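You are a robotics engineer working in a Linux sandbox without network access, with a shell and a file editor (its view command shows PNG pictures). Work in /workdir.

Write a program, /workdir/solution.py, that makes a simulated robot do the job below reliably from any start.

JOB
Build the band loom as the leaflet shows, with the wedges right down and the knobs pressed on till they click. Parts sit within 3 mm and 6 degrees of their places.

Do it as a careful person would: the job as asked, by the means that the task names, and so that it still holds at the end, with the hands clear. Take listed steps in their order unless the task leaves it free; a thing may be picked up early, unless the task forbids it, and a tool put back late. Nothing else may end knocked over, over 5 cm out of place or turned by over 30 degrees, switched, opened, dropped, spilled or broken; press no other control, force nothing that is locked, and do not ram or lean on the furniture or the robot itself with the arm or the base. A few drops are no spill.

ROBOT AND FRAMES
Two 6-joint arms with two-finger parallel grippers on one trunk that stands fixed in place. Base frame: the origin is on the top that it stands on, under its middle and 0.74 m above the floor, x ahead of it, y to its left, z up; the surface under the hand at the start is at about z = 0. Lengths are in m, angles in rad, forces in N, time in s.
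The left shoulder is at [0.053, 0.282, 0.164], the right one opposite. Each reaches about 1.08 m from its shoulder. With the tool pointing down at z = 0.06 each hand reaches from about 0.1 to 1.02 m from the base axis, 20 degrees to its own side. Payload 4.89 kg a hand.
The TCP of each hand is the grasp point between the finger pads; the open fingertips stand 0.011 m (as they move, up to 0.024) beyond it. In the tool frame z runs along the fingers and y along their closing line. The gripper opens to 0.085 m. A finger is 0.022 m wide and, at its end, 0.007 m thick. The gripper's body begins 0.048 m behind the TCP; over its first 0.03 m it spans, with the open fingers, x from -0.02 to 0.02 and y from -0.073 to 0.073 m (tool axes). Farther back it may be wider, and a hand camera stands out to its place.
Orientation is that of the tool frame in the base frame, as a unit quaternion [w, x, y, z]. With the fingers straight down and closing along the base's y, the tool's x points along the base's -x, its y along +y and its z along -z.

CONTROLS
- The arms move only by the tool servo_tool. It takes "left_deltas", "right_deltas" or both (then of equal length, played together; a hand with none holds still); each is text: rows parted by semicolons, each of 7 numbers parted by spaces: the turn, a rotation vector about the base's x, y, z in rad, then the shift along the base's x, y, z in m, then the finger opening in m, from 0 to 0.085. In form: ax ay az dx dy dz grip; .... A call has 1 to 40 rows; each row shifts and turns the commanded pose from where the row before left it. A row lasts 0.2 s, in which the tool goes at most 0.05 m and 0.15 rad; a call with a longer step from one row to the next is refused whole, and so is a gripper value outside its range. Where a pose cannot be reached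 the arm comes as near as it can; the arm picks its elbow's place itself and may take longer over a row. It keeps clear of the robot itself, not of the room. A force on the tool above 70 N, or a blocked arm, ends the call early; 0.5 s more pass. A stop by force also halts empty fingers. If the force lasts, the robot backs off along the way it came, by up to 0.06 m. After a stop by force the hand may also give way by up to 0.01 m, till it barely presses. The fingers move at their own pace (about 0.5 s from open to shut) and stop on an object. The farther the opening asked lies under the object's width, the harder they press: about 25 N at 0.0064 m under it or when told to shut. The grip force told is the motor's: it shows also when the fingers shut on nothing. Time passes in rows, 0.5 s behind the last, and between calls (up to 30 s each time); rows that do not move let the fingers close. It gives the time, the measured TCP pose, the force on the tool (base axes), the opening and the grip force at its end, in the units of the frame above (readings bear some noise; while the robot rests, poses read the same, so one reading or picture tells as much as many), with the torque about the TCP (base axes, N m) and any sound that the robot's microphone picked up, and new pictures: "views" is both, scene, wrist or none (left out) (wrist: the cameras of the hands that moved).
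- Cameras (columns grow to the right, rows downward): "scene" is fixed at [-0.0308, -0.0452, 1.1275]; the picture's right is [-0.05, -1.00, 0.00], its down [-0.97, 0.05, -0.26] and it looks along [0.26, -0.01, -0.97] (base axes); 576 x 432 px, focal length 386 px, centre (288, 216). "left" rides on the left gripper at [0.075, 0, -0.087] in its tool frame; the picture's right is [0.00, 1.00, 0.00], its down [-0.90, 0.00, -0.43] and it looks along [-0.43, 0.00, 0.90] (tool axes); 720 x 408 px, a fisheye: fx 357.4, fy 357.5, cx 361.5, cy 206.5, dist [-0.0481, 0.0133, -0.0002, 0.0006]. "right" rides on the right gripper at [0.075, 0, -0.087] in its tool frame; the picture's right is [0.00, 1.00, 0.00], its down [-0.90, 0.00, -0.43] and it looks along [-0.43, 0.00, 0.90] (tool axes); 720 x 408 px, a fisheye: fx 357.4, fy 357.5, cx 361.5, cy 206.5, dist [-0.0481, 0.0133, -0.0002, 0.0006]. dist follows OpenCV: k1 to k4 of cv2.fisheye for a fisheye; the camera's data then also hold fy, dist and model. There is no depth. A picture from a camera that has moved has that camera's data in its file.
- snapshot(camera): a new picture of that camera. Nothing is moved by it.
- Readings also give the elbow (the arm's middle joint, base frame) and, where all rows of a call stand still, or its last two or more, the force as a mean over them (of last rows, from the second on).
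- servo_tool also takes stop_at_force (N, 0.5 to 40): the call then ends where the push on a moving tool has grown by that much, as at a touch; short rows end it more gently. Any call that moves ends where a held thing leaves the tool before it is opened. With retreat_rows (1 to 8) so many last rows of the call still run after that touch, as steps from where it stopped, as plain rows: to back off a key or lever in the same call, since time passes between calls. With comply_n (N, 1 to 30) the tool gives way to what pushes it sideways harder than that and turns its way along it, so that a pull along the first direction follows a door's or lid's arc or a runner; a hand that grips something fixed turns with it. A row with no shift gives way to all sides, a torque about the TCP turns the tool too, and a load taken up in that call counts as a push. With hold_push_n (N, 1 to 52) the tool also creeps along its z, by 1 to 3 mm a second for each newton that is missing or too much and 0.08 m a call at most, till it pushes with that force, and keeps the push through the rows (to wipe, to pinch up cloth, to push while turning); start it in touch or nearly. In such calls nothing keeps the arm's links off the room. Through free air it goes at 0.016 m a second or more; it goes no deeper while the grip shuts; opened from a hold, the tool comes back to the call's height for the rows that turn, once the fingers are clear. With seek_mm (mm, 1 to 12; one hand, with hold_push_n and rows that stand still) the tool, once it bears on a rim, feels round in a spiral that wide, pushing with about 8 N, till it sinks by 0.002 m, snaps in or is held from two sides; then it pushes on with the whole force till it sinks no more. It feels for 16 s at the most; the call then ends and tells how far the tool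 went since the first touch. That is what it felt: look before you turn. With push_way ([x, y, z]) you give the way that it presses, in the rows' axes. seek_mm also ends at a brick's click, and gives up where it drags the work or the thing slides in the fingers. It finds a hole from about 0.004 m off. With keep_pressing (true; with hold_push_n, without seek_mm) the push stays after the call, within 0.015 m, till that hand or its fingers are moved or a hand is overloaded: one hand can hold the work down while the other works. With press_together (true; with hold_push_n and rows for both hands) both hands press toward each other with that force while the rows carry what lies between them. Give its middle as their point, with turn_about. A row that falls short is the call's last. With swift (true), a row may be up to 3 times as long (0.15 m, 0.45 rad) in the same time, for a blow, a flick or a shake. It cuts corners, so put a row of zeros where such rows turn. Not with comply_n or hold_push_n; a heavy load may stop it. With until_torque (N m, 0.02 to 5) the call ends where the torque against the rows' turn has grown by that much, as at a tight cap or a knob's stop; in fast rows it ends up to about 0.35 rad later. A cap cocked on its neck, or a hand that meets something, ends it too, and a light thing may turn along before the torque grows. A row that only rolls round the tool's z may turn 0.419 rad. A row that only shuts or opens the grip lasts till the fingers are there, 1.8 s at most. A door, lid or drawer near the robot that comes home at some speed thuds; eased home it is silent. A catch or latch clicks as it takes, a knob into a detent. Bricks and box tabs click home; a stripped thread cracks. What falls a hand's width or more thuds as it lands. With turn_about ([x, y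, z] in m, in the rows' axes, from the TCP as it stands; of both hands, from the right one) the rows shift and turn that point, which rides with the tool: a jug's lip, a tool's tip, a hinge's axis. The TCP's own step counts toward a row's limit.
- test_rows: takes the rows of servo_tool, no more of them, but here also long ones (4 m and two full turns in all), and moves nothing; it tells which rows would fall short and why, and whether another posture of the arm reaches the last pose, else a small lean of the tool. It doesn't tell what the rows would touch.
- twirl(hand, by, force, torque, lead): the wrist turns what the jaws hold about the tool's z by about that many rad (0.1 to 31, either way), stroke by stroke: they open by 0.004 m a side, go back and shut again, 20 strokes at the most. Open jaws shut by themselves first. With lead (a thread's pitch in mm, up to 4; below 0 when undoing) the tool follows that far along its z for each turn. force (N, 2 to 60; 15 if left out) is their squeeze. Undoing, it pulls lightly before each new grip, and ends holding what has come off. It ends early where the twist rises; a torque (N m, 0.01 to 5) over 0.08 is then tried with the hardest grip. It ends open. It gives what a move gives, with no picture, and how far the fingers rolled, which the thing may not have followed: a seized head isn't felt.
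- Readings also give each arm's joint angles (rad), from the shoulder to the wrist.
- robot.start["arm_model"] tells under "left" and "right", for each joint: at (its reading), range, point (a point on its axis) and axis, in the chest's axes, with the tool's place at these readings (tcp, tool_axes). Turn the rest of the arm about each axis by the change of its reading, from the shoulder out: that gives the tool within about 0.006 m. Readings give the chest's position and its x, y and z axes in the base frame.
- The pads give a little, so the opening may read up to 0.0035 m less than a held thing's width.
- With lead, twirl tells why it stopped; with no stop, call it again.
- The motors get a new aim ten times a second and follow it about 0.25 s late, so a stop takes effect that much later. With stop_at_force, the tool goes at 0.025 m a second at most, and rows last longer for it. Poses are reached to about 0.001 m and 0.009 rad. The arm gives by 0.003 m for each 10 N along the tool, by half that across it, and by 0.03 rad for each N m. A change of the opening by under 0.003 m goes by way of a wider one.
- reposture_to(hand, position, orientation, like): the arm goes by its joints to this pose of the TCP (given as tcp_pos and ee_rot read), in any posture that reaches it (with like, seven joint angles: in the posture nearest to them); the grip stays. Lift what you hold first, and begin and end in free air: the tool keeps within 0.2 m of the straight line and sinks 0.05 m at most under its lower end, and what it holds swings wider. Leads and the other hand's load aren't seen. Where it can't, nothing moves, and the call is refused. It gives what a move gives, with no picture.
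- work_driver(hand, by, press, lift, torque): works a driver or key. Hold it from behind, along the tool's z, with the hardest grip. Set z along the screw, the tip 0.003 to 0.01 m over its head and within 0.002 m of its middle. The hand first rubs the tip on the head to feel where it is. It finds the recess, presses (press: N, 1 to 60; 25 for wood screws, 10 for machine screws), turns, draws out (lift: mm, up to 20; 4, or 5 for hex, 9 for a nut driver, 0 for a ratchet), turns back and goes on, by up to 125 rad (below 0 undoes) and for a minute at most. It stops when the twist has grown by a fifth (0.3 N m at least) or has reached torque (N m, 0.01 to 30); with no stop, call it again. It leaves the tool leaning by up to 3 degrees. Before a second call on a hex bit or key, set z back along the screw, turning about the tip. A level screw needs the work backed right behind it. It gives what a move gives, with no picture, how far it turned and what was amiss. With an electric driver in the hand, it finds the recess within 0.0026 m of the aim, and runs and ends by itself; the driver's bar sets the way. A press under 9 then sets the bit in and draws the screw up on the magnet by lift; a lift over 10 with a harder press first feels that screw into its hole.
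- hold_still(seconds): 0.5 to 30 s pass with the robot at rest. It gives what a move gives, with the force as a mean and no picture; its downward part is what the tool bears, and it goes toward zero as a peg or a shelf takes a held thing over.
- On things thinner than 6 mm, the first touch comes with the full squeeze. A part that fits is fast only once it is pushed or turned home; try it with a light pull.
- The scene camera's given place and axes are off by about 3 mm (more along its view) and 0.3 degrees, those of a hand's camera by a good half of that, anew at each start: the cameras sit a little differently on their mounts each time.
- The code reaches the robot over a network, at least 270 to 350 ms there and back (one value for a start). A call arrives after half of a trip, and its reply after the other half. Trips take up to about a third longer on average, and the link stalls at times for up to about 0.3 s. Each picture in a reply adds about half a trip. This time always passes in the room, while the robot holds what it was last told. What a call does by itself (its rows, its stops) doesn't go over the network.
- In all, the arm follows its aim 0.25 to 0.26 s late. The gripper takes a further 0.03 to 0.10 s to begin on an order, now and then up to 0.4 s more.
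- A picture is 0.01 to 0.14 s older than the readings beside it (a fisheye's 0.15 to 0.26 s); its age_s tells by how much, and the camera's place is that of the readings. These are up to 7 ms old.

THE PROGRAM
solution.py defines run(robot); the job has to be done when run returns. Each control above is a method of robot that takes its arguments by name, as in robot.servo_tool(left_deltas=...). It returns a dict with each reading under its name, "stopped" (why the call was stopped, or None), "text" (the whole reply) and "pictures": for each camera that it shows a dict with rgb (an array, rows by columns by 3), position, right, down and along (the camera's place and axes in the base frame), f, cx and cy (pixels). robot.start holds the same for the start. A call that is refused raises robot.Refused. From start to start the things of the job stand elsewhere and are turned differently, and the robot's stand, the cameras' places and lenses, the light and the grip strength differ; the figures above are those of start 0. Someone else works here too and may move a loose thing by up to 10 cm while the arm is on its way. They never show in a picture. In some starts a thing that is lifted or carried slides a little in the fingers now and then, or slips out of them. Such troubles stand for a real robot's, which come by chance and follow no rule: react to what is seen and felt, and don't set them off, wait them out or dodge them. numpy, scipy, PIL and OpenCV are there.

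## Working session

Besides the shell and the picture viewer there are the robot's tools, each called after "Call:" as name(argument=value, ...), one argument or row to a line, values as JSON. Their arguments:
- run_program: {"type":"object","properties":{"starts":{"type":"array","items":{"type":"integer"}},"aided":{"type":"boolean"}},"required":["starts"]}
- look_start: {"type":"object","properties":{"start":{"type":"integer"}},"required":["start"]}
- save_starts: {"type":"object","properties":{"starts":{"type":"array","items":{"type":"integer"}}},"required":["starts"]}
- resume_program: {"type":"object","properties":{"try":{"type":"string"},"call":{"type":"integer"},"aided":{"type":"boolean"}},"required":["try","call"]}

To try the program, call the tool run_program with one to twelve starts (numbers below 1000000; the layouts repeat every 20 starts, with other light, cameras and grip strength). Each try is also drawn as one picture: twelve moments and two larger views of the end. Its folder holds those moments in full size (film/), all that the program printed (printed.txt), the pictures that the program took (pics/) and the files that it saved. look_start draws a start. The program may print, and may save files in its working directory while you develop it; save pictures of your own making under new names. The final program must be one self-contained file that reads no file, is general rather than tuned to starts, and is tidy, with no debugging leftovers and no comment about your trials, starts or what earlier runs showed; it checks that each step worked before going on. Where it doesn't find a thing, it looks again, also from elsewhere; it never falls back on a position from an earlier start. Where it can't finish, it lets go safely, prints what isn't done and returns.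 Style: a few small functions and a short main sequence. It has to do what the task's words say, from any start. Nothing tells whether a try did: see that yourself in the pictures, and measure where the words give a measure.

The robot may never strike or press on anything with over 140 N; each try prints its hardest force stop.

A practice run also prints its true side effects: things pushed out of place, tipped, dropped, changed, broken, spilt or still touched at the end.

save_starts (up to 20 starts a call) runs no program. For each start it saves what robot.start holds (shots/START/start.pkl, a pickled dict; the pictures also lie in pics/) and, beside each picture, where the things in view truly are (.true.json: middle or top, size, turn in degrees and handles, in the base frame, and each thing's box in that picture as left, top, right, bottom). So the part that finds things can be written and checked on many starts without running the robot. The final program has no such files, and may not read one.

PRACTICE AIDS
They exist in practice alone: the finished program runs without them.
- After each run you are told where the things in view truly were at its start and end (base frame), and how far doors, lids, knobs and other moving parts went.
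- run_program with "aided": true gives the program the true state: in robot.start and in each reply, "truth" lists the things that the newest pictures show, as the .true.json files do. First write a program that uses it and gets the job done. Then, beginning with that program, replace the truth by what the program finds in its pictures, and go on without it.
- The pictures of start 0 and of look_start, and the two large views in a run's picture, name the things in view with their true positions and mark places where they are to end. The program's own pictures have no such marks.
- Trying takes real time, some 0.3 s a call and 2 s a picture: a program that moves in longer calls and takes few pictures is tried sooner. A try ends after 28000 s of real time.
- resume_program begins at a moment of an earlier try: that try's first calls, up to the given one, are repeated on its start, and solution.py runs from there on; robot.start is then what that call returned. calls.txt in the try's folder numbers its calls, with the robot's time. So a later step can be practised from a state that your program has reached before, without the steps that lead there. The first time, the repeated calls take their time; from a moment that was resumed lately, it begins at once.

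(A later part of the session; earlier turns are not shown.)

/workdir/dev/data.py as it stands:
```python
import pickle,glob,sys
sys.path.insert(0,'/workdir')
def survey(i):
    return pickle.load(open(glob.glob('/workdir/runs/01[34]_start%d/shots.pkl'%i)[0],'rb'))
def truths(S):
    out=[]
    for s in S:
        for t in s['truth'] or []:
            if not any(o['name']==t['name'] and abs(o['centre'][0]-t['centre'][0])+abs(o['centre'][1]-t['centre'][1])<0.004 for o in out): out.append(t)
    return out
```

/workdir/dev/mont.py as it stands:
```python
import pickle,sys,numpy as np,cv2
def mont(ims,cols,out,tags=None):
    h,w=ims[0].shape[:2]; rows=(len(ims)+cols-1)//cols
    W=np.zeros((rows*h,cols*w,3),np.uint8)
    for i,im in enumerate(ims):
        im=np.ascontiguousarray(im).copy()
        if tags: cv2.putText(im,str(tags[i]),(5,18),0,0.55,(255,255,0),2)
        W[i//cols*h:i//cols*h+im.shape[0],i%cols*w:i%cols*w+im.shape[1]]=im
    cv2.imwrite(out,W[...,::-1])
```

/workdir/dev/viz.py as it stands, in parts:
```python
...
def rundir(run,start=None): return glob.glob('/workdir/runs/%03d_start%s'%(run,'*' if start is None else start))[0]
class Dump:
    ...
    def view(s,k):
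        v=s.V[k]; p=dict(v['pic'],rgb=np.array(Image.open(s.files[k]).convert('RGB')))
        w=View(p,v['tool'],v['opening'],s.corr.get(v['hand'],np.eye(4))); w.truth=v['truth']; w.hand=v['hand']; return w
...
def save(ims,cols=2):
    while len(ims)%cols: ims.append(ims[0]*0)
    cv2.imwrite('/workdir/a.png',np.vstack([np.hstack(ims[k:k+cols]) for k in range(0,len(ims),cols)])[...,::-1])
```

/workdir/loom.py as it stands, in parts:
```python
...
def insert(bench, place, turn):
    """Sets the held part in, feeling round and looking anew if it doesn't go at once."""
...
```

```bash
cd /workdir && cat src/g_*.py src/h_*.py src/i_*.py
```

```text
# ---------------------------------------------------------------- how the parts are held and where they belong

Grasp = namedtuple('Grasp', 'tool width opening')
Plan = namedtuple('Plan', 'cost hand grasp source_turn target_turn')


def grasps(tips, width, opening, leans=(0, 20, -20), yaw=0):
    """Grasps in a part's frame, with the fingertips at tips (mm), leaning (degrees) about their closing line."""
    return [Grasp(pose(*np.multiply(tips, MM), yaw * DEG, lean * DEG) @ flip @ DOWN @ pose(z=-finger_tip(width * MM)),
                  width * MM, opening * MM) for lean in leans for flip in HALF_TURNS]


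GRASPS = {
    BASE: [grasp for x in (-88, 88) for y in (-34, 34) for grasp in grasps((x, y, 16), 30, 46, [0])],
    SIDE: grasps((0, 0, 40), 14, 36),
    WEDGE: (grasps((0, 0, 61), 8, 28, [0]) + grasps((0, 0, 66), 8, 28, (20, -20, 45, -45))
            + grasps((0, -4.5, 56), 20, 34, [45], 90)),
    BEAM: grasps((0, 0, -8), 22, 36),
    KNOB: grasps((3, 0, -5), 39, 51, [0]) + grasps((-1.3, 0, -7.8), 39, 51, [-45]) + grasps((5, 0, 0), 39, 53, [-90]),
    HEDDLE: grasps((0, 0, 67), 12, 32),
    SHUTTLE: grasps((0, 0, 14), 11, 22, (0, 20, -20, 40, -40))}
PINCHES = {y: grasps((84.5, y * 67.5, 44), 30, 58, [0], 90) for y in (-1, 1)}  # of a knob against its side
TURNS = {BASE: HALF_TURNS[:1], BEAM: HALF_TURNS[:1],  # the turns that leave a shape the same
         KNOB: np.array([flip @ pose(roll=roll * DEG) for flip in HALF_TURNS for roll in range(0, 360, 20)])}


def turns_of(shape):
    return TURNS.get(shape, HALF_TURNS)


class Place:
    """Where a part belongs in the base's frame (mm, degrees), and how far out and up from there it begins
    to go in (entry) and is looked at before (hover)."""

    def __init__(self, shape, x, y, z, yaw, entry, hover):
        self.shape, self.home = shape, pose(x * MM, y * MM, z * MM, yaw * DEG)
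        self.entry, self.hover = (pose(np.sign(x) * out * MM, 0, up * MM) @ self.home for out, up in (entry, hover))
        self.way = unit(self.home[:3, 3] - self.entry[:3, 3])


STEPS = [[Place(SIDE, x, 0, 0, 90, (42, 0), (56, 8)) for x in (-72, 72)],
         [Place(WEDGE, x, y, 10, 90, (0, 25), (6, 34)) for x in (-84, 84) for y in (-34, 34)],
         [Place(BEAM, 0, y, 52, 0, (0, 26), (0, 35)) for y in (-92, 92)],
         [Place(KNOB, 92.7, y, 52, 0, (20, 0), (30, 0)) for y in (-92, 92)],
         [Place(HEDDLE, 0, 0, 33, 0, (0, 35), (0, 44))],
         [Place(SHUTTLE, 0, -62, 45.5, 0, (0, 21), (0, 30))]]
SITE = Shape(block(-144, 144, -114, 114, 0, 66))  # the room that the building takes


def grasp_costs(choices, turns, places, terrain):
    """The strain by place, hand, grasp and turn."""
    turned = (places[:, None] @ turns).reshape(-1, 4, 4)
    costs = [[strain(hand, turned @ grasp.tool, grasp.opening, terrain) for grasp in choices] for hand in HANDS]
    return np.reshape(costs, (2, len(choices), len(places), len(turns))).transpose(2, 0, 1, 3)


def costs_at(shape, places, terrain):
    """The strain by place, hand and grasp, with the shape turned as suits best."""
    return grasp_costs(GRASPS[shape], turns_of(shape), places, terrain).min(-1)


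def costs_into(place, bases, terrain):
    """The strain of setting a part in the place, by the base's pose, hand and grasp."""
    choices = GRASPS[place.shape], turns_of(place.shape)
    return np.maximum(*(grasp_costs(*choices, bases @ T, terrain) for T in (place.hover, place.home))).min(-1)


def plan_move(shape, source, targets, terrain):
    """The best hand and grasp to take the shape from the source through the targets."""
    turns = turns_of(shape)
    costs = grasp_costs(GRASPS[shape], turns, np.array([source, *targets]), terrain)
    plans = []
    for (h, hand), (g, grasp) in itertools.product(enumerate(HANDS), enumerate(GRASPS[shape])):
        first, last = (links_of(hand, T @ turns @ grasp.tool)[1] for T in (source, targets[-1]))
        total = costs[0, h, g][:, None] + costs[1:, h, g].max(0) + 0.5 * np.abs(first[:, None] - last)
        a, b = np.unravel_index(total.argmin(), total.shape)
        plans.append(Plan(total[a, b], hand, grasp, turns[a], turns[b]))
    return min(plans, key=lambda plan: plan.cost)


def overlaps(shape, T, other, places, margin=8 * MM):
    """For each of the other's places, whether the shape at T stands within the margin of it."""
    points = apply(inv(places) @ T, shape.outline)
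    points[..., 2] = other.middle[2]
    return inside(points, np.array([[other.low, other.high]]), margin).any(-1)


def free_spot(shape, first, onward, near, terrain):
    """A spot on the table near a point, with grasps that also suit the costs (by hand and grasp) of the
    first pick and of the onward move."""
    numbers = RANDOM.uniform([0.1, -0.8, 0, -np.pi, 0, 0], [0.52, 0.6, 0, np.pi, 0, 0], (15000, 6))
    numbers[:, [2, 4, 5]] = RANDOM.choice(STANDS[shape], len(numbers))
    spots = poses(numbers)
    crowded = terrain.lifts(apply(spots, shape.outline) * [1, 1, 0]) > 0
    costs = 8 * norm(spots[:, :2, 3] - near[:2], axis=1) + crowded @ [100, 100, 5, 2]
    some = np.argsort(costs + RANDOM.uniform(0, 3, len(costs)))[:300]
    there = costs_at(shape, spots[some], terrain)
    costs = (costs[some] + (first + there).min((1, 2)) + np.minimum((there + onward).min((1, 2)), 20)
             + np.minimum(there, 10).mean((1, 2)))
    if costs.min() > 100:
        raise Trouble(f'there is no way to move the {NAMES[shape]}')
    return spots[some[costs.argmin()]]


def drag_path(start, sites, count=8):
    """The base's poses on the straight way to each of the sites."""
    ends = np.array([[*T[:3, 3], heading(start) + wrapped(heading(T) - heading(start)), 0, 0] for T in [start, *sites]])
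    return poses(np.linspace(ends[0], ends[1:], count, axis=1))


def choose_site(base, loose, sources, terrain):
    """Where the base is best built on: near where it is, with room and reach for every step and few of
    the loose things in the way. The terrain holds neither them nor the base."""
    shifts = np.array(list(itertools.product(np.arange(-6, 13) * 0.012, np.arange(-14, 15) * 0.012,
                                             np.arange(-9, 10) * 10 * DEG)))
    sites = poses(np.insert(shifts + [*base[:2, 3], heading(base)], [2, 3, 3], 0, axis=1))
    costs = 1.5 * shifts.any(1) + 15 * norm(shifts * [1, 1, 0.1], axis=1)
    costs += (terrain.lifts(apply(sites, SITE.outline[::2]) * [1, 1, 0]) > 0) @ [100, 20, 2, 1]
    some = np.argsort(costs)[:1500]
    sites, costs = sites[some], costs[some]
    swept = drag_path(base, sites)[:, 1:]
    costs += 100 * (terrain.lifts(apply(swept, BASE.outline[::2]) * [1, 1, 0])[..., 1] > 0).any(1)
    for shape, T in loose:
        in_way = overlaps(shape, T, BASE, swept).any(1) & shifts[some].any(1)
        costs += np.maximum(in_way * (4 if shape is SIDE else 2), overlaps(shape, T, SITE, sites))
    some = np.argsort(costs + RANDOM.uniform(0, 5, len(costs)) * (costs > costs.min()))[:160]
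    sites, costs = sites[some], costs[some]
    for step in STEPS:
        shape = step[0].shape
        first = np.minimum(costs_at(shape, np.array([T for kind, T in sources if kind is shape]), terrain), 8).min(0)
        for place in step:
            there = costs_into(place, sites, terrain)
            costs += 0.5 * np.minimum((there + (shape is not KNOB) * first).min((1, 2)), 60)
    for pinches in PINCHES.values():
        costs += 0.5 * np.minimum(grasp_costs(pinches, TURNS[BASE], sites, terrain).min((1, 2, 3)), 60)
    return sites[costs.argmin()]


# ---------------------------------------------------------------- moving an arm

STILL = [np.zeros(6)]


class Arm:
    """One arm with its readings, its camera and the thing that it holds."""

    def __init__(self, robot, hand):
        self.robot, self.hand = robot, hand
        self.correction, self.opening = np.eye(4), 0.085
        self.held = self.grasp = self.offset = None
        self.read(robot.start)
        self.mount = inv(self.tool) @ camera_pose(robot.start['pictures'][hand])

    def read(self, reply):
        self.tool = pose(*reply[self.hand + '_tcp_pos'])
        self.tool[:3, :3] = Rotation.from_quat(np.roll(reply[self.hand + '_ee_rot'], -1)).as_matrix()
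        self.width = reply[self.hand + '_width']

    def send(self, twists, **options):
        """Plays the rows, and checks that what was held is still in the hand."""
        rows = '; '.join(' '.join(f'{number:.6f}' for number in [*twist, self.opening]) for twist in twists)
        reply = self.robot.servo_tool(**{self.hand + '_deltas': rows}, **options)
        self.read(reply)
        if self.held:
            self.held.pose = self.tool @ self.offset
            if self.width < self.grasp.width - 5 * MM:
                thing, self.held = self.held, None
                raise Trouble(f'the {NAMES[thing.shape]} slipped out of the hand')
        return reply

    def twists(self, path, step):
        """Rows along the path, of at most the step in length."""
        rows = []
        for a, b in zip([self.tool, *path], path):
            twist = twist_between(a, b)
            count = int(max(norm(twist[3:]) / step, norm(twist[:3]) / 0.14)) + 1
            rows += [twist / count] * count
        return rows

    def follow(self, path, step=0.04):
        rows = self.twists(path, step) + STILL * 2
        for first in range(0, len(rows), 40):
            stopped = self.send(rows[first:first + 40])['stopped']
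            if stopped:
                raise Trouble(f'the {self.hand} arm was stopped: {stopped}')
        error = twist_between(self.tool, path[-1])
        if norm(error[3:]) > 8 * MM or norm(error[:3]) > 3 * DEG:
            raise Trouble(f'the {self.hand} arm fell short')

    def settle(self, goal):
        """Goes to the goal, and takes up what the arm falls short of it."""
        self.follow([goal], 0.01)
        for _ in range(3):
            error = twist_between(self.tool, goal)
            if norm(error[3:]) < 0.3 * MM and norm(error[:3]) < 0.2 * DEG:
                break
            self.send([0.8 * error] + STILL)

    def push(self, shift, step, force=5):
        """Shifts the tool till it meets the force; gives the distance that was left."""
        goal = pose(*shift) @ self.tool
        self.send(self.twists([goal], max(step, norm(shift) / 39)), stop_at_force=force)
        return (goal[:3, 3] - self.tool[:3, 3]) @ unit(shift)

    def grip(self, opening):
        self.opening = opening
        return self.send(STILL)

    def release(self):
        """Lets go and rises clear."""
        self.held = None
        self.grip(self.grasp.opening)
        self.follow([raised(self.tool, HOVER)], 0.02)

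    def view(self):
        picture = self.robot.snapshot(camera=self.hand)['pictures'][self.hand]
        return View(picture, self.tool, self.width, self.correction)


# ---------------------------------------------------------------- what is known of the table, and looking at it

HOVER = 0.05
INVENTORY = [BASE, KNOB, KNOB, SHUTTLE, WEDGE, WEDGE, WEDGE, WEDGE, SIDE, SIDE, RACK, HEDDLE, BEAM, BEAM, CRADLE]
SURVEY = {'left': [(0.47, 0.42), (0.35, 0.3), (0.47, 0.16), (0.33, 0.08)],
          'right': [(0.47, -0.58), (0.35, -0.5), (0.47, -0.34), (0.33, -0.22), (0.47, -0.08)]}  # camera's x and y


class Thing:
    """A part or holder: its pose, whether that was seen, and the place that it fills."""

    def __init__(self, shape):
        self.shape, self.pose, self.seen, self.place = shape, None, False, None


def levelled(shape, T):
    """A round part's pose with its z turned upward about its axis."""
    if shape not in (BEAM, KNOB) or abs(T[2, 0]) > 0.95:
        return T
    return T @ pose(roll=np.arctan2(-T[2, 1], T[2, 2]))


def deviation(shape, T, home):
    """How far (m, rad) the shape at T is from home, and T turned to match it."""
    turned = levelled(shape, T) @ turns_of(shape)
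    twists = np.array([twist_between(home, one) for one in turned])
    best = norm(twists[:, :3], axis=1).argmin()
    distance = norm(np.diff(apply(np.array([home, turned[best]]), shape.middle[None]), axis=0))
    return distance, norm(twists[best, :3]), turned[best]


class Bench:
    """The two arms and the things on the table."""

    def __init__(self, robot):
        self.arms = {hand: Arm(robot, hand) for hand in HANDS}
        self.arm = self.arms['right']
        self.things = [Thing(shape) for shape in INVENTORY]
        self.base = self.things[0]
        self.fixed, self.clutter = np.full(CELLS, 0.27, np.float32), np.zeros(CELLS, np.float32)

    def all(self, shape):
        return [thing for thing in self.things if thing.shape is shape and thing.pose is not None]

    def solids(self, *without):
        return [(thing.shape, thing.pose) for thing in self.things if thing.pose is not None and thing not in without]

    def terrain(self, *without, also=()):
        return Terrain(np.maximum(self.fixed, self.clutter), self.solids(*without) + list(also))

    def use(self, hand):
        """The arm of that hand, with the other one parked."""
        if self.arm.hand != hand:
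            self.travel(parked(self.arm.hand))
            self.arm = self.arms[hand]
        return self.arm

    def travel(self, goal):
        arm = self.arm
        hull = hand_hull(arm.grasp.width if arm.held else arm.opening)
        if arm.held:
            hull = np.vstack([hull, apply(arm.offset, arm.held.shape.outline)])
        path = route(arm.hand, arm.tool, goal, hull, self.terrain(arm.held), bool(arm.held))
        arm.follow(path, 0.03 if arm.held else 0.045)

    def view_from(self, hand, tool):
        self.use(hand).opening = 0.085
        self.travel(tool)
        return self.arm.view()

    def survey(self, scatter=0.0):
        """Views from high above that cover the table, by hand."""
        views = {}
        for hand in sorted(HANDS, key=lambda hand: hand != self.arm.hand):
            spots = SURVEY[hand] + RANDOM.uniform(0, scatter, (len(SURVEY[hand]), 2))
            cameras = [pose(x, y, 0.49, -np.pi / 2, 0, np.pi) for x, y in spots]
            views[hand] = [self.view_from(hand, camera @ inv(self.arms[hand].mount)) for camera in cameras]
        return views

    def viewpoints(self, hand, point, distance, count):
        """Tool poses that turn the camera on the point from different sides, and the share of sides in reach."""
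        aim = apply(self.arms[hand].mount, distance * UP[None])[0]
        numbers = np.c_[np.tile(point, (200, 1)), RANDOM.uniform([-np.pi, -10 * DEG, 0], [np.pi, 20 * DEG, 0], (200, 3))]
        tools = poses(numbers) @ DOWN @ pose(*-aim)
        tools = tools[strain(hand, tools, 0.085, self.terrain()) < 2.5]
        order = np.argsort(links_of(hand, tools)[1])
        chosen = order[(np.linspace(0.1, 0.9, count) * len(order)).astype(int)] if len(order) else order
        return tools[chosen], len(order) / 200

    def look_around(self, point, distance, count):
        options = {hand: self.viewpoints(hand, point, distance, count) for hand in HANDS}
        hand = max(HANDS, key=lambda hand: options[hand][1] + 0.3 * (hand == self.arm.hand))
        return [self.view_from(hand, tool) for tool in options[hand][0]]

    def move(self, thing, T):
        """Notes a thing's new pose; the parts on the base go along with it."""
        if thing is self.base and thing.pose is not None:
            for part in self.things:
                if part.place:
                    part.pose = T @ inv(thing.pose) @ part.pose
        thing.pose = T

    def refit(self, thing, views, turns=(0, 0, 3), shifts=(5, 5, 0.3), least=FAIR_FIT):
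        """Fits the thing near where it is believed to be; tells whether it is there."""
        found = fit(thing.shape, thing.pose, views, self.solids(thing), freedom_of(turns, shifts))
        if found.quality > least:
            self.move(thing, found.pose)
        return found.quality > least

    def hints(self, shape):
        """Poses that the things found so far suggest for the shape."""
        wedges = np.array([thing.pose[:2, 3] for thing in self.all(WEDGE)])
        if shape is RACK and len(wedges) > 1:
            x, y = np.linalg.svd(wedges - wedges.mean(0))[2][0]
            return pose(*wedges.mean(0), 0, np.arctan2(y, x)) @ HALF_TURNS @ pose(y=37.5 * MM)
        if shape is HEDDLE:
            return [rack.pose @ pose(0, 32.5 * MM, 8 * MM) for rack in self.all(RACK)]
        if shape is BEAM:
            return [beam.pose @ pose(y=y * MM) for beam in self.all(BEAM) if beam.seen for y in (-55, 55)]
        if shape is CRADLE:
            return [pose(*beam.pose[:2, 3], 0, heading(beam.pose)) for beam in self.all(BEAM)]
        return []

    def locate(self, views, things):
        """Checks the things against the views, and searches for those that aren't where they were."""
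        volume = Volume(views)
        for thing in things:
            thing.seen = thing.pose is not None and self.refit(
                thing, volume.nearest(thing.pose), *LOOSENESS.get(thing.shape, LOOSE), least=GOOD_FIT)
        for thing in self.things:
            if thing.seen:
                volume.erase(thing.shape, thing.pose)
        for thing in things:
            if not thing.seen:
                others = [(other.shape, other.pose) for other in self.things if other.seen]
                found = search(thing.shape, volume, others, self.hints(thing.shape))
                thing.seen = found.quality > GOOD_FIT
                if thing.seen or thing.pose is None:
                    self.move(thing, levelled(thing.shape, found.pose))
                    volume.erase(thing.shape, thing.pose)
        self.clutter *= grown(heights_of(self.solids()), 25 * MM) == 0
        return volume

    def look_again(self, point, radius=0.15):
        """Looks round the point from close by, and locates the things that were near it."""
        views = self.look_around(point * [1, 1, 0], 0.26, 3)
        if views:
            self.locate(views, [thing for thing in self.things if norm((thing.pose[:3, 3] - point)[:2]) < radius])

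    def map_ground(self, volume):
        """Notes what else stands on the table: leaflets as slopes, anything unknown as a block."""
        to_cells = np.c_[np.eye(2) * volume.voxel, (LOW[:2] - CORNER)[::-1]] / CELL
        paper, table = (cv2.warpAffine(layer, to_cells, CELLS[::-1]) > 0.4 for layer in volume.floor())
        paper = cv2.morphologyEx(paper.astype(np.uint8), cv2.MORPH_CLOSE, np.ones((15, 15)))
        paper = cv2.morphologyEx(paper, cv2.MORPH_OPEN, np.ones((5, 80)))
        behind = np.cumsum(np.maximum.accumulate(paper, 0), 0) * CELL
        x, y = np.indices(CELLS) * CELL + CORNER[:, None, None]
        self.fixed = np.minimum(behind * np.tan(55 * DEG), 0.27).astype(np.float32)
        self.fixed[(np.hypot(x, y) < 0.05) | (np.hypot(x - 0.06, np.abs(y) - 0.42) < 0.08)] = 0.1  # the robot's feet
        self.fixed[y < min(-0.62, min(T[1, 3] for _, T in self.solids()) - 0.13)] = 0.2
        unknown = ~table & (grown(self.fixed, 16 * MM) == 0) & (grown(heights_of(self.solids()), 25 * MM) == 0)
        self.clutter = 0.125 * cv2.morphologyEx(unknown.astype(np.float32), cv2.MORPH_OPEN, np.ones((4, 4)))

    def explore(self):
        """Finds everything, and sets the cameras right on the base."""
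        for arm in self.arms.values():
            self.arm = arm
            arm.follow([raised(arm.tool, 0.08), raised(parked(arm.hand), 0.03), parked(arm.hand)])
        views = self.survey()
        everything = sum(views.values(), [])
        self.base.pose = search(BASE, Volume(everything, 8 * MM), []).pose
        self.fixed = np.minimum(self.fixed, np.float32(0.1))
        close = {}
        for hand in sorted(HANDS, key=lambda hand: hand != self.arm.hand):
            tools = self.viewpoints(hand, self.base.pose[:3, 3], 0.27, 3)[0]
            close[hand] = [self.view_from(hand, tool) for tool in tools]
        self.base.pose, corrections = calibrate(self.base.pose, {hand: views[hand] + close[hand] for hand in HANDS})
        for hand, arm in self.arms.items():
            arm.correction = corrections[hand]
            for view in views[hand] + close[hand]:
                view.camera = view.camera @ arm.correction
        self.map_ground(self.locate(everything + sum(close.values(), []), self.things))
        for thing in self.things:
            if not thing.seen:
                self.look_again(thing.pose[:3, 3])
```

```bash
cd /workdir && cat src/j_*.py dev/hooks.py dev/viz.py dev/mk.sh dev/build.sh
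```

```text
# ---------------------------------------------------------------- handling a part

def pick(bench, thing, hand, grasp):
    """Looks at the thing from just above, and grips it."""
    arm = bench.use(hand)
    arm.grasp, arm.opening = grasp, grasp.opening
    bench.travel(raised(thing.pose @ grasp.tool, HOVER))
    if not bench.refit(thing, [arm.view()], *LOOSENESS.get(thing.shape, LOOSE)):
        raise Trouble(f'the {NAMES[thing.shape]} is not where it was')
    arm.follow([raised(thing.pose @ grasp.tool, HOVER * 0.8)])
    if arm.push(-HOVER * 0.8 * UP, 5 * MM, 6) > 3 * MM:
        raise Trouble(f'the fingers met something on their way to the {NAMES[thing.shape]}')
    arm.grip(0)
    if abs(arm.width - grasp.width + 1 * MM) > 4 * MM:
        raise Trouble(f'the grip missed the {NAMES[thing.shape]}')
    arm.held, arm.offset = thing, inv(grasp.tool)


def look_in_hand(bench, view):
    """Measures how the held thing sits between the fingers."""
    arm, thing = bench.arm, bench.arm.held
    freedom = freedom_of([0.5, 3, 0.5], [2.5, 0.4, 2.5], arm.tool, thing.pose[:3, 3] - arm.tool[:3, 3])
    found = fit(thing.shape, thing.pose, [view], bench.solids(thing), freedom)
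    if found.quality > FAIR_FIT:
        thing.pose, arm.offset = found.pose, inv(arm.tool) @ found.pose


def set_down(bench, T):
    """Carries the held thing to T, lowers it till it touches and lets go."""
    arm = bench.arm
    bench.travel(raised(T @ inv(arm.offset), 10 * MM))
    arm.push(-11.5 * MM * UP, 2 * MM, 4)
    arm.release()


def put_aside(bench, thing):
    """Moves the thing to a free spot outside the building's room, from where it can go on to its place."""
    shape, terrain = thing.shape, bench.terrain(thing)
    bench.focus = thing
    reserved = [(BASE, T) for T in drag_path(bench.base.pose, [bench.site])[0]] + [(SITE, bench.site)]
    filled = [other.place for other in bench.things]
    onward = [costs_into(place, bench.site[None], terrain)[0] for place in sum(STEPS, [])
              if place.shape is shape and place not in filled]
    spot = free_spot(shape, costs_at(shape, thing.pose[None], terrain)[0], np.min(onward, 0), thing.pose[:3, 3],
                     bench.terrain(thing, also=reserved))
    plan = plan_move(shape, thing.pose, [spot], terrain)
    thing.pose = thing.pose @ plan.source_turn
    pick(bench, thing, plan.hand, plan.grasp)
    set_down(bench, spot @ plan.target_turn)


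def in_the_way(bench, shape, places):
    """The loose parts that stand where the shape would at one of the places."""
    return [thing for thing in bench.things if thing.shape not in (BASE, RACK, CRADLE) and not thing.place
            and overlaps(thing.shape, thing.pose, shape, np.array(places)).any()]


def make_room(bench):
    """Drags the base to where the loom can be built, if it isn't there, and clears its way first."""
    base, loose = bench.base, bench.all(SIDE) + bench.all(KNOB)
    if bench.site is None:
        bench.site = choose_site(base.pose, [(thing.shape, thing.pose) for thing in loose], bench.solids(),
                                 bench.terrain(base, *loose))
    distance, angle, _ = deviation(BASE, base.pose, bench.site)
    if distance < 8 * MM and angle < 4 * DEG:
        return
    path = drag_path(base.pose, [bench.site])[0]
    for thing in in_the_way(bench, BASE, path):
        put_aside(bench, thing)
    bench.focus = base
    plan = plan_move(BASE, base.pose, path, bench.terrain(base))
    if not np.isfinite(plan.cost):
        raise Trouble('there is no way to drag the base')
    pick(bench, base, plan.hand, plan.grasp)
    bench.arm.follow(list(drag_path(base.pose, [bench.site])[0] @ plan.grasp.tool), 0.008)
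    bench.arm.release()
    if not bench.refit(base, [bench.arm.view()]):
        raise Trouble('the base did not follow the hand')


# ---------------------------------------------------------------- putting a part in its place

PROBES = np.array([(0, 0), (0.9, 0), (-0.9, 0), (0, 0.9), (0, -0.9)]) * MM  # across the way in


def loom_frame(bench, place, view):
    """Where the base is according to the parts that carry the place, as the view shows them."""
    if not bench.refit(bench.base, [view], (0, 0, 2), (4, 4, 0.1)):
        raise Trouble('the loom is not where it was')
    y = place.home[1, 3]
    carriers = [] if place.shape in (SIDE, WEDGE) else bench.all(SIDE)
    for side in carriers:
        bench.refit(side, [view], (0, 0, 0.4), (1, 1, 0.1))
    if not carriers:
        return bench.base.pose
    carriers.sort(key=lambda side: side.place.home[0, 3])
    a, b = (apply(side.pose, np.array([[y, 0, 0]]))[0] for side in carriers)
    return pose(*(a + b)[:2] / 2, 0, np.arctan2(*(b - a)[1::-1])) @ pose(y=-y)


def goes_in(arm, frame, place, turn, probe):
    """Pushes the held part in from the place's entry, off its middle by the probe; tells whether it went home."""
    way = frame[:3, :3] @ place.way
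    aside = probe[0] * frame[:3, 1] + probe[1] * np.cross(way, frame[:3, 1])
    entry = pose(*aside) @ frame @ place.entry @ turn @ inv(arm.offset)
    depth = norm((place.home - place.entry)[:3, 3])
    arm.settle(raised(entry, 0.7 * MM * (place.shape is SIDE)))
    home = arm.push(way * (depth + (2 if place.shape is SIDE else 1) * MM), 2 * MM, 6) < 5 * MM
    if not home:
        arm.follow([entry], 0.01)
    return home


def insert(bench, place, turn):
    """Sets the held part in, feeling round and looking anew if it doesn't go at once."""
    arm = bench.arm
    for reach in (1, 1.6, 2.4):
        view = arm.view()
        look_in_hand(bench, view)
        frame = loom_frame(bench, place, view)
        if any(goes_in(arm, frame, place, turn, probe * reach) for probe in PROBES):
            return
        arm.follow([frame @ place.hover @ turn @ inv(arm.offset)], 0.01)
    raise Trouble(f'the {NAMES[place.shape]} does not go in')


def sits(bench, thing, place, views, slack=1.0):
    """Whether the views show the thing in the place."""
    if not bench.refit(thing, views, (2, 2, 2), (2, 2, 2)):
        return False
    distance, angle, thing.pose = deviation(thing.shape, thing.pose, bench.base.pose @ place.home)
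    return distance < 2.7 * MM * slack and angle < 5.5 * DEG * slack


def click_knob(bench, knob, place):
    """Pinches the knob against the side till it clicks."""
    pinches = PINCHES[np.sign(place.home[1, 3])]
    terrain = bench.terrain(knob, *bench.all(BEAM))
    costs = grasp_costs(pinches, TURNS[BASE], bench.base.pose[None], terrain)[0, :, :, 0]
    costs = costs + [[hand != bench.arm.hand] for hand in HANDS]
    h, g = np.unravel_index(costs.argmin(), costs.shape)
    arm = bench.use(list(HANDS)[h])
    arm.grasp, arm.opening = pinches[g], pinches[g].opening
    bench.travel(raised(bench.base.pose @ arm.grasp.tool, HOVER))
    if arm.push(-HOVER * UP, 5 * MM, 6) > 3 * MM:
        raise Trouble('the fingers met something on their way to the knob')
    replies = [arm.grip(0), arm.send(STILL * 3)]
    clicked = any('snap' in reply['text'] for reply in replies)
    arm.release()
    return clicked


def mount(bench, places):
    """Puts one loose part in one of the free places."""
    shape, base = places[0].shape, bench.base
    options = []
    for thing in bench.all(shape):
        if not thing.place:
            terrain = bench.terrain(thing)
            for place in places:
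                targets = [base.pose @ place.hover, base.pose @ place.home]
                blockers = [other for other in in_the_way(bench, shape, targets) if other is not thing] * (shape is SIDE)
                plan = plan_move(shape, thing.pose, targets, bench.terrain(thing, *blockers) if blockers else terrain)
                cost = (min(plan.cost, 50) + 10 * len(blockers) + 10 * norm((thing.pose - targets[0])[:3, 3])
                        + (plan.hand != bench.arm.hand))
                options.append((cost, thing, place, plan, blockers))
    _, thing, place, plan, blockers = min(options, key=lambda option: option[0])
    blockers += [other for other in in_the_way(bench, SITE, [base.pose]) if other.shape is KNOB is not shape]
    if blockers or plan.cost > 12:
        return put_aside(bench, (blockers + [thing])[0])
    bench.focus = thing
    thing.pose = thing.pose @ plan.source_turn
    pick(bench, thing, plan.hand, plan.grasp)
    bench.source = thing.pose
    bench.travel(base.pose @ place.hover @ plan.target_turn @ inv(bench.arm.offset))
    insert(bench, place, plan.target_turn)
    bench.arm.release()
    view = bench.arm.view()
    if not (bench.refit(base, [view]) and sits(bench, thing, place, [view], 3 if shape is KNOB else 1)):
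        raise Trouble(f'the {NAMES[shape]} does not sit in its place')
    if shape is KNOB and not click_knob(bench, thing, place):
        raise Trouble('the knob did not click')
    thing.place = place


def recover(bench):
    """Frees the hand and finds out where things are now."""
    arm = bench.arm
    if arm.held:
        set_down(bench, bench.source)
    elif arm.grasp:
        arm.release()
    bench.look_again(bench.focus.pose[:3, 3])
    if not bench.focus.seen:
        bench.locate(sum(bench.survey(0.03).values(), []), [thing for thing in bench.things if not thing.place])


def free_places(bench):
    """The unfilled places of the first step that has any."""
    filled = [thing.place for thing in bench.things]
    steps = [[place for place in step if place not in filled] for step in STEPS]
    return next(filter(None, steps), [])


def run(robot):
    bench = Bench(robot)
    bench.site, bench.focus = None, bench.base
    bench.explore()
    troubles = 0
    for _ in range(40):
        places = free_places(bench)
        if not places or troubles > 5:
            break
        try:
            if len(places) == 2 and places[0].shape is SIDE:
                make_room(bench)
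            bench.site = bench.base.pose
            mount(bench, places)
        except Trouble as trouble:
            print(trouble)
            troubles += 1
            recover(bench)
    bench.travel(parked(bench.arm.hand))


# ======================= development hooks
import pickle as _pk, time as _tm, sys as _sys, traceback as _tb
_LOG = open('log.txt', 'w'); _VIEWS = []; _FITS = []; _ST = dict(truth=None, calls=0, t=0)
def _log(*a): print('[%d]' % _ST['calls'], *a, file=_LOG, flush=True)
def _r(v, k=1000, d=1): return ' '.join(('%.' + str(d) + 'f') % (x * k) for x in np.ravel(v))
_TN = {BASE: 'loom base', SIDE: 'loom side', WEDGE: 'loom wedge', BEAM: 'loom beam', KNOB: 'beam knob', HEDDLE: 'heddle', SHUTTLE: 'stick shuttle', RACK: 'wedge holder', CRADLE: 'beam holder'}
def _terr(shape, T, views):
    c = apply(T, shape.middle[None])[0]
    L = [np.array(t['centre']) for v in views for t in (v.truth or []) if t['name'] == _TN[shape]]
    if not L: return ''
    return 'err ' + _r(c - min(L, key=lambda p: norm(p - c)), d=0)
class _Robot:
    def __init__(s, r): s.r = r; s.start = r.start; s.Refused = r.Refused
    def __getattr__(s, n):
        def f(**k):
            d = getattr(s.r, n)(**k); _ST['calls'] += 1
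            if d.get('pictures'): _ST['truth'] = d.get('truth')
            if 't' in d: _ST['t'] = d['t']; _ST['last'] = d
            extra = [l[:110] for l in d.get('text', '').split('\n') if l.startswith('heard') or 'reach' in l]
            if d.get('stopped') or extra: _log('      !', str(d.get('stopped'))[:60], extra)
            return d
        return f
_view = Arm.view
def _v(s):
    v = _view(s); v.truth = _ST['truth']; v.index = len(_VIEWS); v.hand = s.hand
    _VIEWS.append(dict(pic={k: x for k, x in v.picture.items() if k != 'rgb'}, tool=v.tool, opening=v.opening, hand=s.hand, truth=v.truth, call=_ST['calls']))
    return v
Arm.view = _v
_fit = fit
def fit(shape, T, views, others, freedom):
    f = _fit(shape, T, views, others, freedom); who = _sys._getframe(1).f_code.co_name
    if who in ('refit', 'look_in_hand'):
        up = _sys._getframe(2).f_code.co_name if who == 'refit' else 'hand'
        d = twist_between(T, f.pose); m = apply(f.pose, shape.middle[None]) - apply(T, shape.middle[None])
        _log('    fit#%d %s %s v%s q%.2f n%d d %s / %s' % (len(_FITS), up[:6], NAMES[shape], ','.join(str(v.index) for v in views), f.quality, f.count, _r(m @ T[:3, :3]), _r(d[:3] @ T[:3, :3], 1 / DEG)), _terr(shape, f.pose, views))
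        _FITS.append(dict(who=up, shape=NAMES[shape], T=T, views=[v.index for v in views], cams=[v.camera for v in views], others=[(NAMES[s], P) for s, P in others], freedom=freedom, result=tuple(f)))
    return f
def _wrap(obj, name, before=None, after=None):
    f = obj[name] if isinstance(obj, dict) else getattr(obj, name)
    def g(*a, **k):
        if before: _log(before(*a, **k))
        r = f(*a, **k)
        if after: _log(after(r, *a, **k))
        return r
    g.__name__ = name
    obj.__setitem__(name, g) if isinstance(obj, dict) else setattr(obj, name, g)
_G = globals()
_wrap(_G, 'search', after=lambda r, s, vol, *a: '  search %s q%.2f n%d at %s %s' % (NAMES[s], r.quality, r.count, _r(r.pose[:3, 3], d=0), _terr(s, r.pose, vol.views)))
_wrap(_G, 'calibrate', after=lambda r, T, v: 'calibrate %s %s' % (['%s | %s' % (_r(twist_between(np.eye(4), c)[:3]), _r(c[:3, 3])) for c in r[1].values()], _terr(BASE, r[0], sum(v.values(), []))))
_wrap(_G, 'choose_site', after=lambda r, base, *a: 'site %s %d' % (_r((r - base)[:2, 3], d=0), wrapped(heading(r) - heading(base)) / DEG))
_wrap(_G, 'pick', before=lambda b, t, h, g: 'PICK %s %s at %s lean %d t=%d cpu=%d' % (NAMES[t.shape], h, _r(t.pose[:3, 3], d=0), np.arccos(np.clip(-(t.pose @ g.tool)[2, 2], -1, 1)) / DEG, _ST['t'], _tm.process_time()))
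_wrap(_G, 'put_aside', before=lambda b, t: 'ASIDE ' + NAMES[t.shape])
_wrap(_G, 'insert', before=lambda b, p, t: '  insert %s' % _r(p.home[:3, 3], d=0))
_wrap(_G, 'recover', before=lambda b, *a: 'RECOVER %s' % _sys.exc_info()[1])
_wrap(_G, 'sits', after=lambda r, b, t, p, *a: '  sits %s %s %s' % (NAMES[t.shape], r, _r(np.array(deviation(t.shape, t.pose, b.base.pose @ p.home)[:2]) * [1000, 1 / DEG], 1)))
_wrap(Arm, 'push', after=lambda r, s, sh, *a: '    push %.0f left %.1f f %s' % (norm(sh) * 1000, r * 1000, _r(_ST['last'][s.hand + '_ft_force'], 1)))
_wrap(Arm, 'grip', after=lambda r, s, o: '    grip %.0f -> %.1f' % (o * 1000, s.width * 1000))
_wrap(Arm, 'settle', after=lambda r, s, g: '    settle %s' % _r(twist_between(s.tool, g)))
_mg = Bench.map_ground
def _m(s, vol):
    _mg(s, vol); h = np.maximum(np.maximum(s.fixed, s.clutter), heights_of(s.solids()))
    cv2.imwrite('ground.png', (np.sqrt(np.clip(h / 0.27, 0, 1)) * 255).astype(np.uint8)[::-1, ::-1])
Bench.map_ground = _m
_run = run
def run(robot):
    try: _run(_Robot(robot))
    except Exception: _log('CRASH', _tb.format_exc()); print('CRASH')
    _log('END t=%d cpu=%d' % (_ST['t'], _tm.process_time()))
    _pk.dump(dict(views=_VIEWS, fits=_FITS), open('dump.pkl', 'wb'))
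import sys,pickle,glob; sys.path[:0]=['/workdir','/workdir/dev']
from loom import *
from mont import mont
from data import *
import loom
def truth_pose(t):
    n=t['name']; c=np.array(t['centre']); y=t['yaw']*DEG
    M={'loom base':(BASE,0),'loom side':(SIDE,90),'loom wedge':(WEDGE,90),'loom beam':(BEAM,90),'beam knob':(KNOB,0),'heddle':(HEDDLE,0),'stick shuttle':(SHUTTLE,0),'wedge holder':(RACK,90),'beam holder':(CRADLE,90)}
    if n not in M: return None
    s,o=M[n]; y+=o*DEG
    if s is BEAM and np.cos(y)>0: y+=np.pi
    if s is RACK and np.cos(y)<0: y+=np.pi
    T=pose(*c,y,pitch=np.pi/2 if s is KNOB else 0)@pose(*-s.middle)
    if s in (BASE,SIDE,RACK,CRADLE): T[2,3]=0
    return s,T
def view_of(s,corr=np.eye(4)): return View(s['pic'],s['T'],s.get('width',0.085),corr)
def draw(view,things,which=None,zoom=2,crop=None):
    im=cv2.resize(view.picture['rgb'],None,fx=zoom,fy=zoom,interpolation=cv2.INTER_CUBIC); allp=[]
    for k,(s,T) in enumerate(things):
        if which is not None and k not in which: continue
        P,_=visible_edges(s,T,view,things[:k]+things[k+1:])
        px=(view.project(P)+0.5)*zoom-0.5; allp.append(px)
        for p in px: cv2.circle(im,(int(p[0]*8),int(p[1]*8)),6,(0,255,0),-1,cv2.LINE_AA,3)
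    if crop and allp and len(np.vstack(allp)):
        a=np.vstack(allp); c=(a.min(0)+a.max(0))/2; w,h=crop
        x=int(np.clip(c[0]-w/2,0,im.shape[1]-w)); y=int(np.clip(c[1]-h/2,0,im.shape[0]-h)); im=im[y:y+h,x:x+w]
    elif crop: im=im[:crop[1],:crop[0]]
    return im
NAME={id(getattr(loom,n)):n for n in 'BASE SIDE WEDGE BEAM KNOB HEDDLE SHUTTLE RACK CRADLE'.split()}
def load(run):
    S=pickle.load(open(glob.glob('/workdir/runs/%03d_*'%run)[0]+'/shots.pkl','rb'))
    for s in S:
        if 'T' not in s:
            s['T']=np.eye(4); s['T'][:3,:3]=s['R']; s['T'][:3,3]=s['p']
    return S
import json,os
from PIL import Image
def rundir(run,start=None): return glob.glob('/workdir/runs/%03d_start%s'%(run,'*' if start is None else start))[0]
class Dump:
    def __init__(s,d):
        s.d=d; D=pickle.load(open(d+'/dump.pkl','rb')); s.V=D['views']; s.F=D['fits']
        s.files=[f for f in sorted(glob.glob(d+'/pics/*.png'),key=lambda f:int(os.path.basename(f).split('_')[0])) if not os.path.basename(f).startswith('000')]
        s.corr={}
        for f in s.F:
            for k,c in zip(f['views'],f['cams']): s.corr[s.V[k]['hand']]=inv(camera_pose(s.V[k]['pic']))@c
    def view(s,k):
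        v=s.V[k]; p=dict(v['pic'],rgb=np.array(Image.open(s.files[k]).convert('RGB')))
        w=View(p,v['tool'],v['opening'],s.corr.get(v['hand'],np.eye(4))); w.truth=v['truth']; w.hand=v['hand']; return w
    def fit(s,k):
        f=s.F[k]; return SH[f['shape']],f['T'],[s.view(i) for i in f['views']],[(SH[n],T) for n,T in f['others']],f['freedom']
    def show(s,k,T=None,zoom=2,crop=(700,500)):
        sh,T0,V,O,fr=s.fit(k); T=s.F[k]['result'][0] if T is None else T
        return [draw(v,[(sh,T)]+O,[0],zoom,crop) for v in V]
SH={n:s for s,n in NAMES.items()}
def save(ims,cols=2):
    while len(ims)%cols: ims.append(ims[0]*0)
    cv2.imwrite('/workdir/a.png',np.vstack([np.hstack(ims[k:k+cols]) for k in range(0,len(ims),cols)])[...,::-1])
#!/bin/bash
cd /workdir; bash dev/build.sh; cat loom.py dev/hooks.py > solution.py; python3 -m py_compile solution.py
#!/bin/bash
cd /workdir; cat src/[a-z]_*.py > loom.py
```

```bash
cd /workdir && rm -f a.png && cat dev/data.py dev/mont.py | head -60 && OMP_NUM_THREADS=1 python3 -c "
import sys; sys.path.insert(0,'dev')
from viz import *
D=Dump(rundir(19,0))
save([cv2.resize(D.view(k).picture['rgb'],None,fx=0.75,fy=0.75,interpolation=cv2.INTER_AREA) for k in range(9)],3)
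"
```

```text
import pickle,glob,sys
sys.path.insert(0,'/workdir')
def survey(i):
    return pickle.load(open(glob.glob('/workdir/runs/01[34]_start%d/shots.pkl'%i)[0],'rb'))
def truths(S):
    out=[]
    for s in S:
        for t in s['truth'] or []:
            if not any(o['name']==t['name'] and abs(o['centre'][0]-t['centre'][0])+abs(o['centre'][1]-t['centre'][1])<0.004 for o in out): out.append(t)
    return out
import pickle,sys,numpy as np,cv2
def mont(ims,cols,out,tags=None):
    h,w=ims[0].shape[:2]; rows=(len(ims)+cols-1)//cols
    W=np.zeros((rows*h,cols*w,3),np.uint8)
    for i,im in enumerate(ims):
        im=np.ascontiguousarray(im).copy()
        if tags: cv2.putText(im,str(tags[i]),(5,18),0,0.55,(255,255,0),2)
        W[i//cols*h:i//cols*h+im.shape[0],i%cols*w:i%cols*w+im.shape[1]]=im
    cv2.imwrite(out,W[...,::-1])
```

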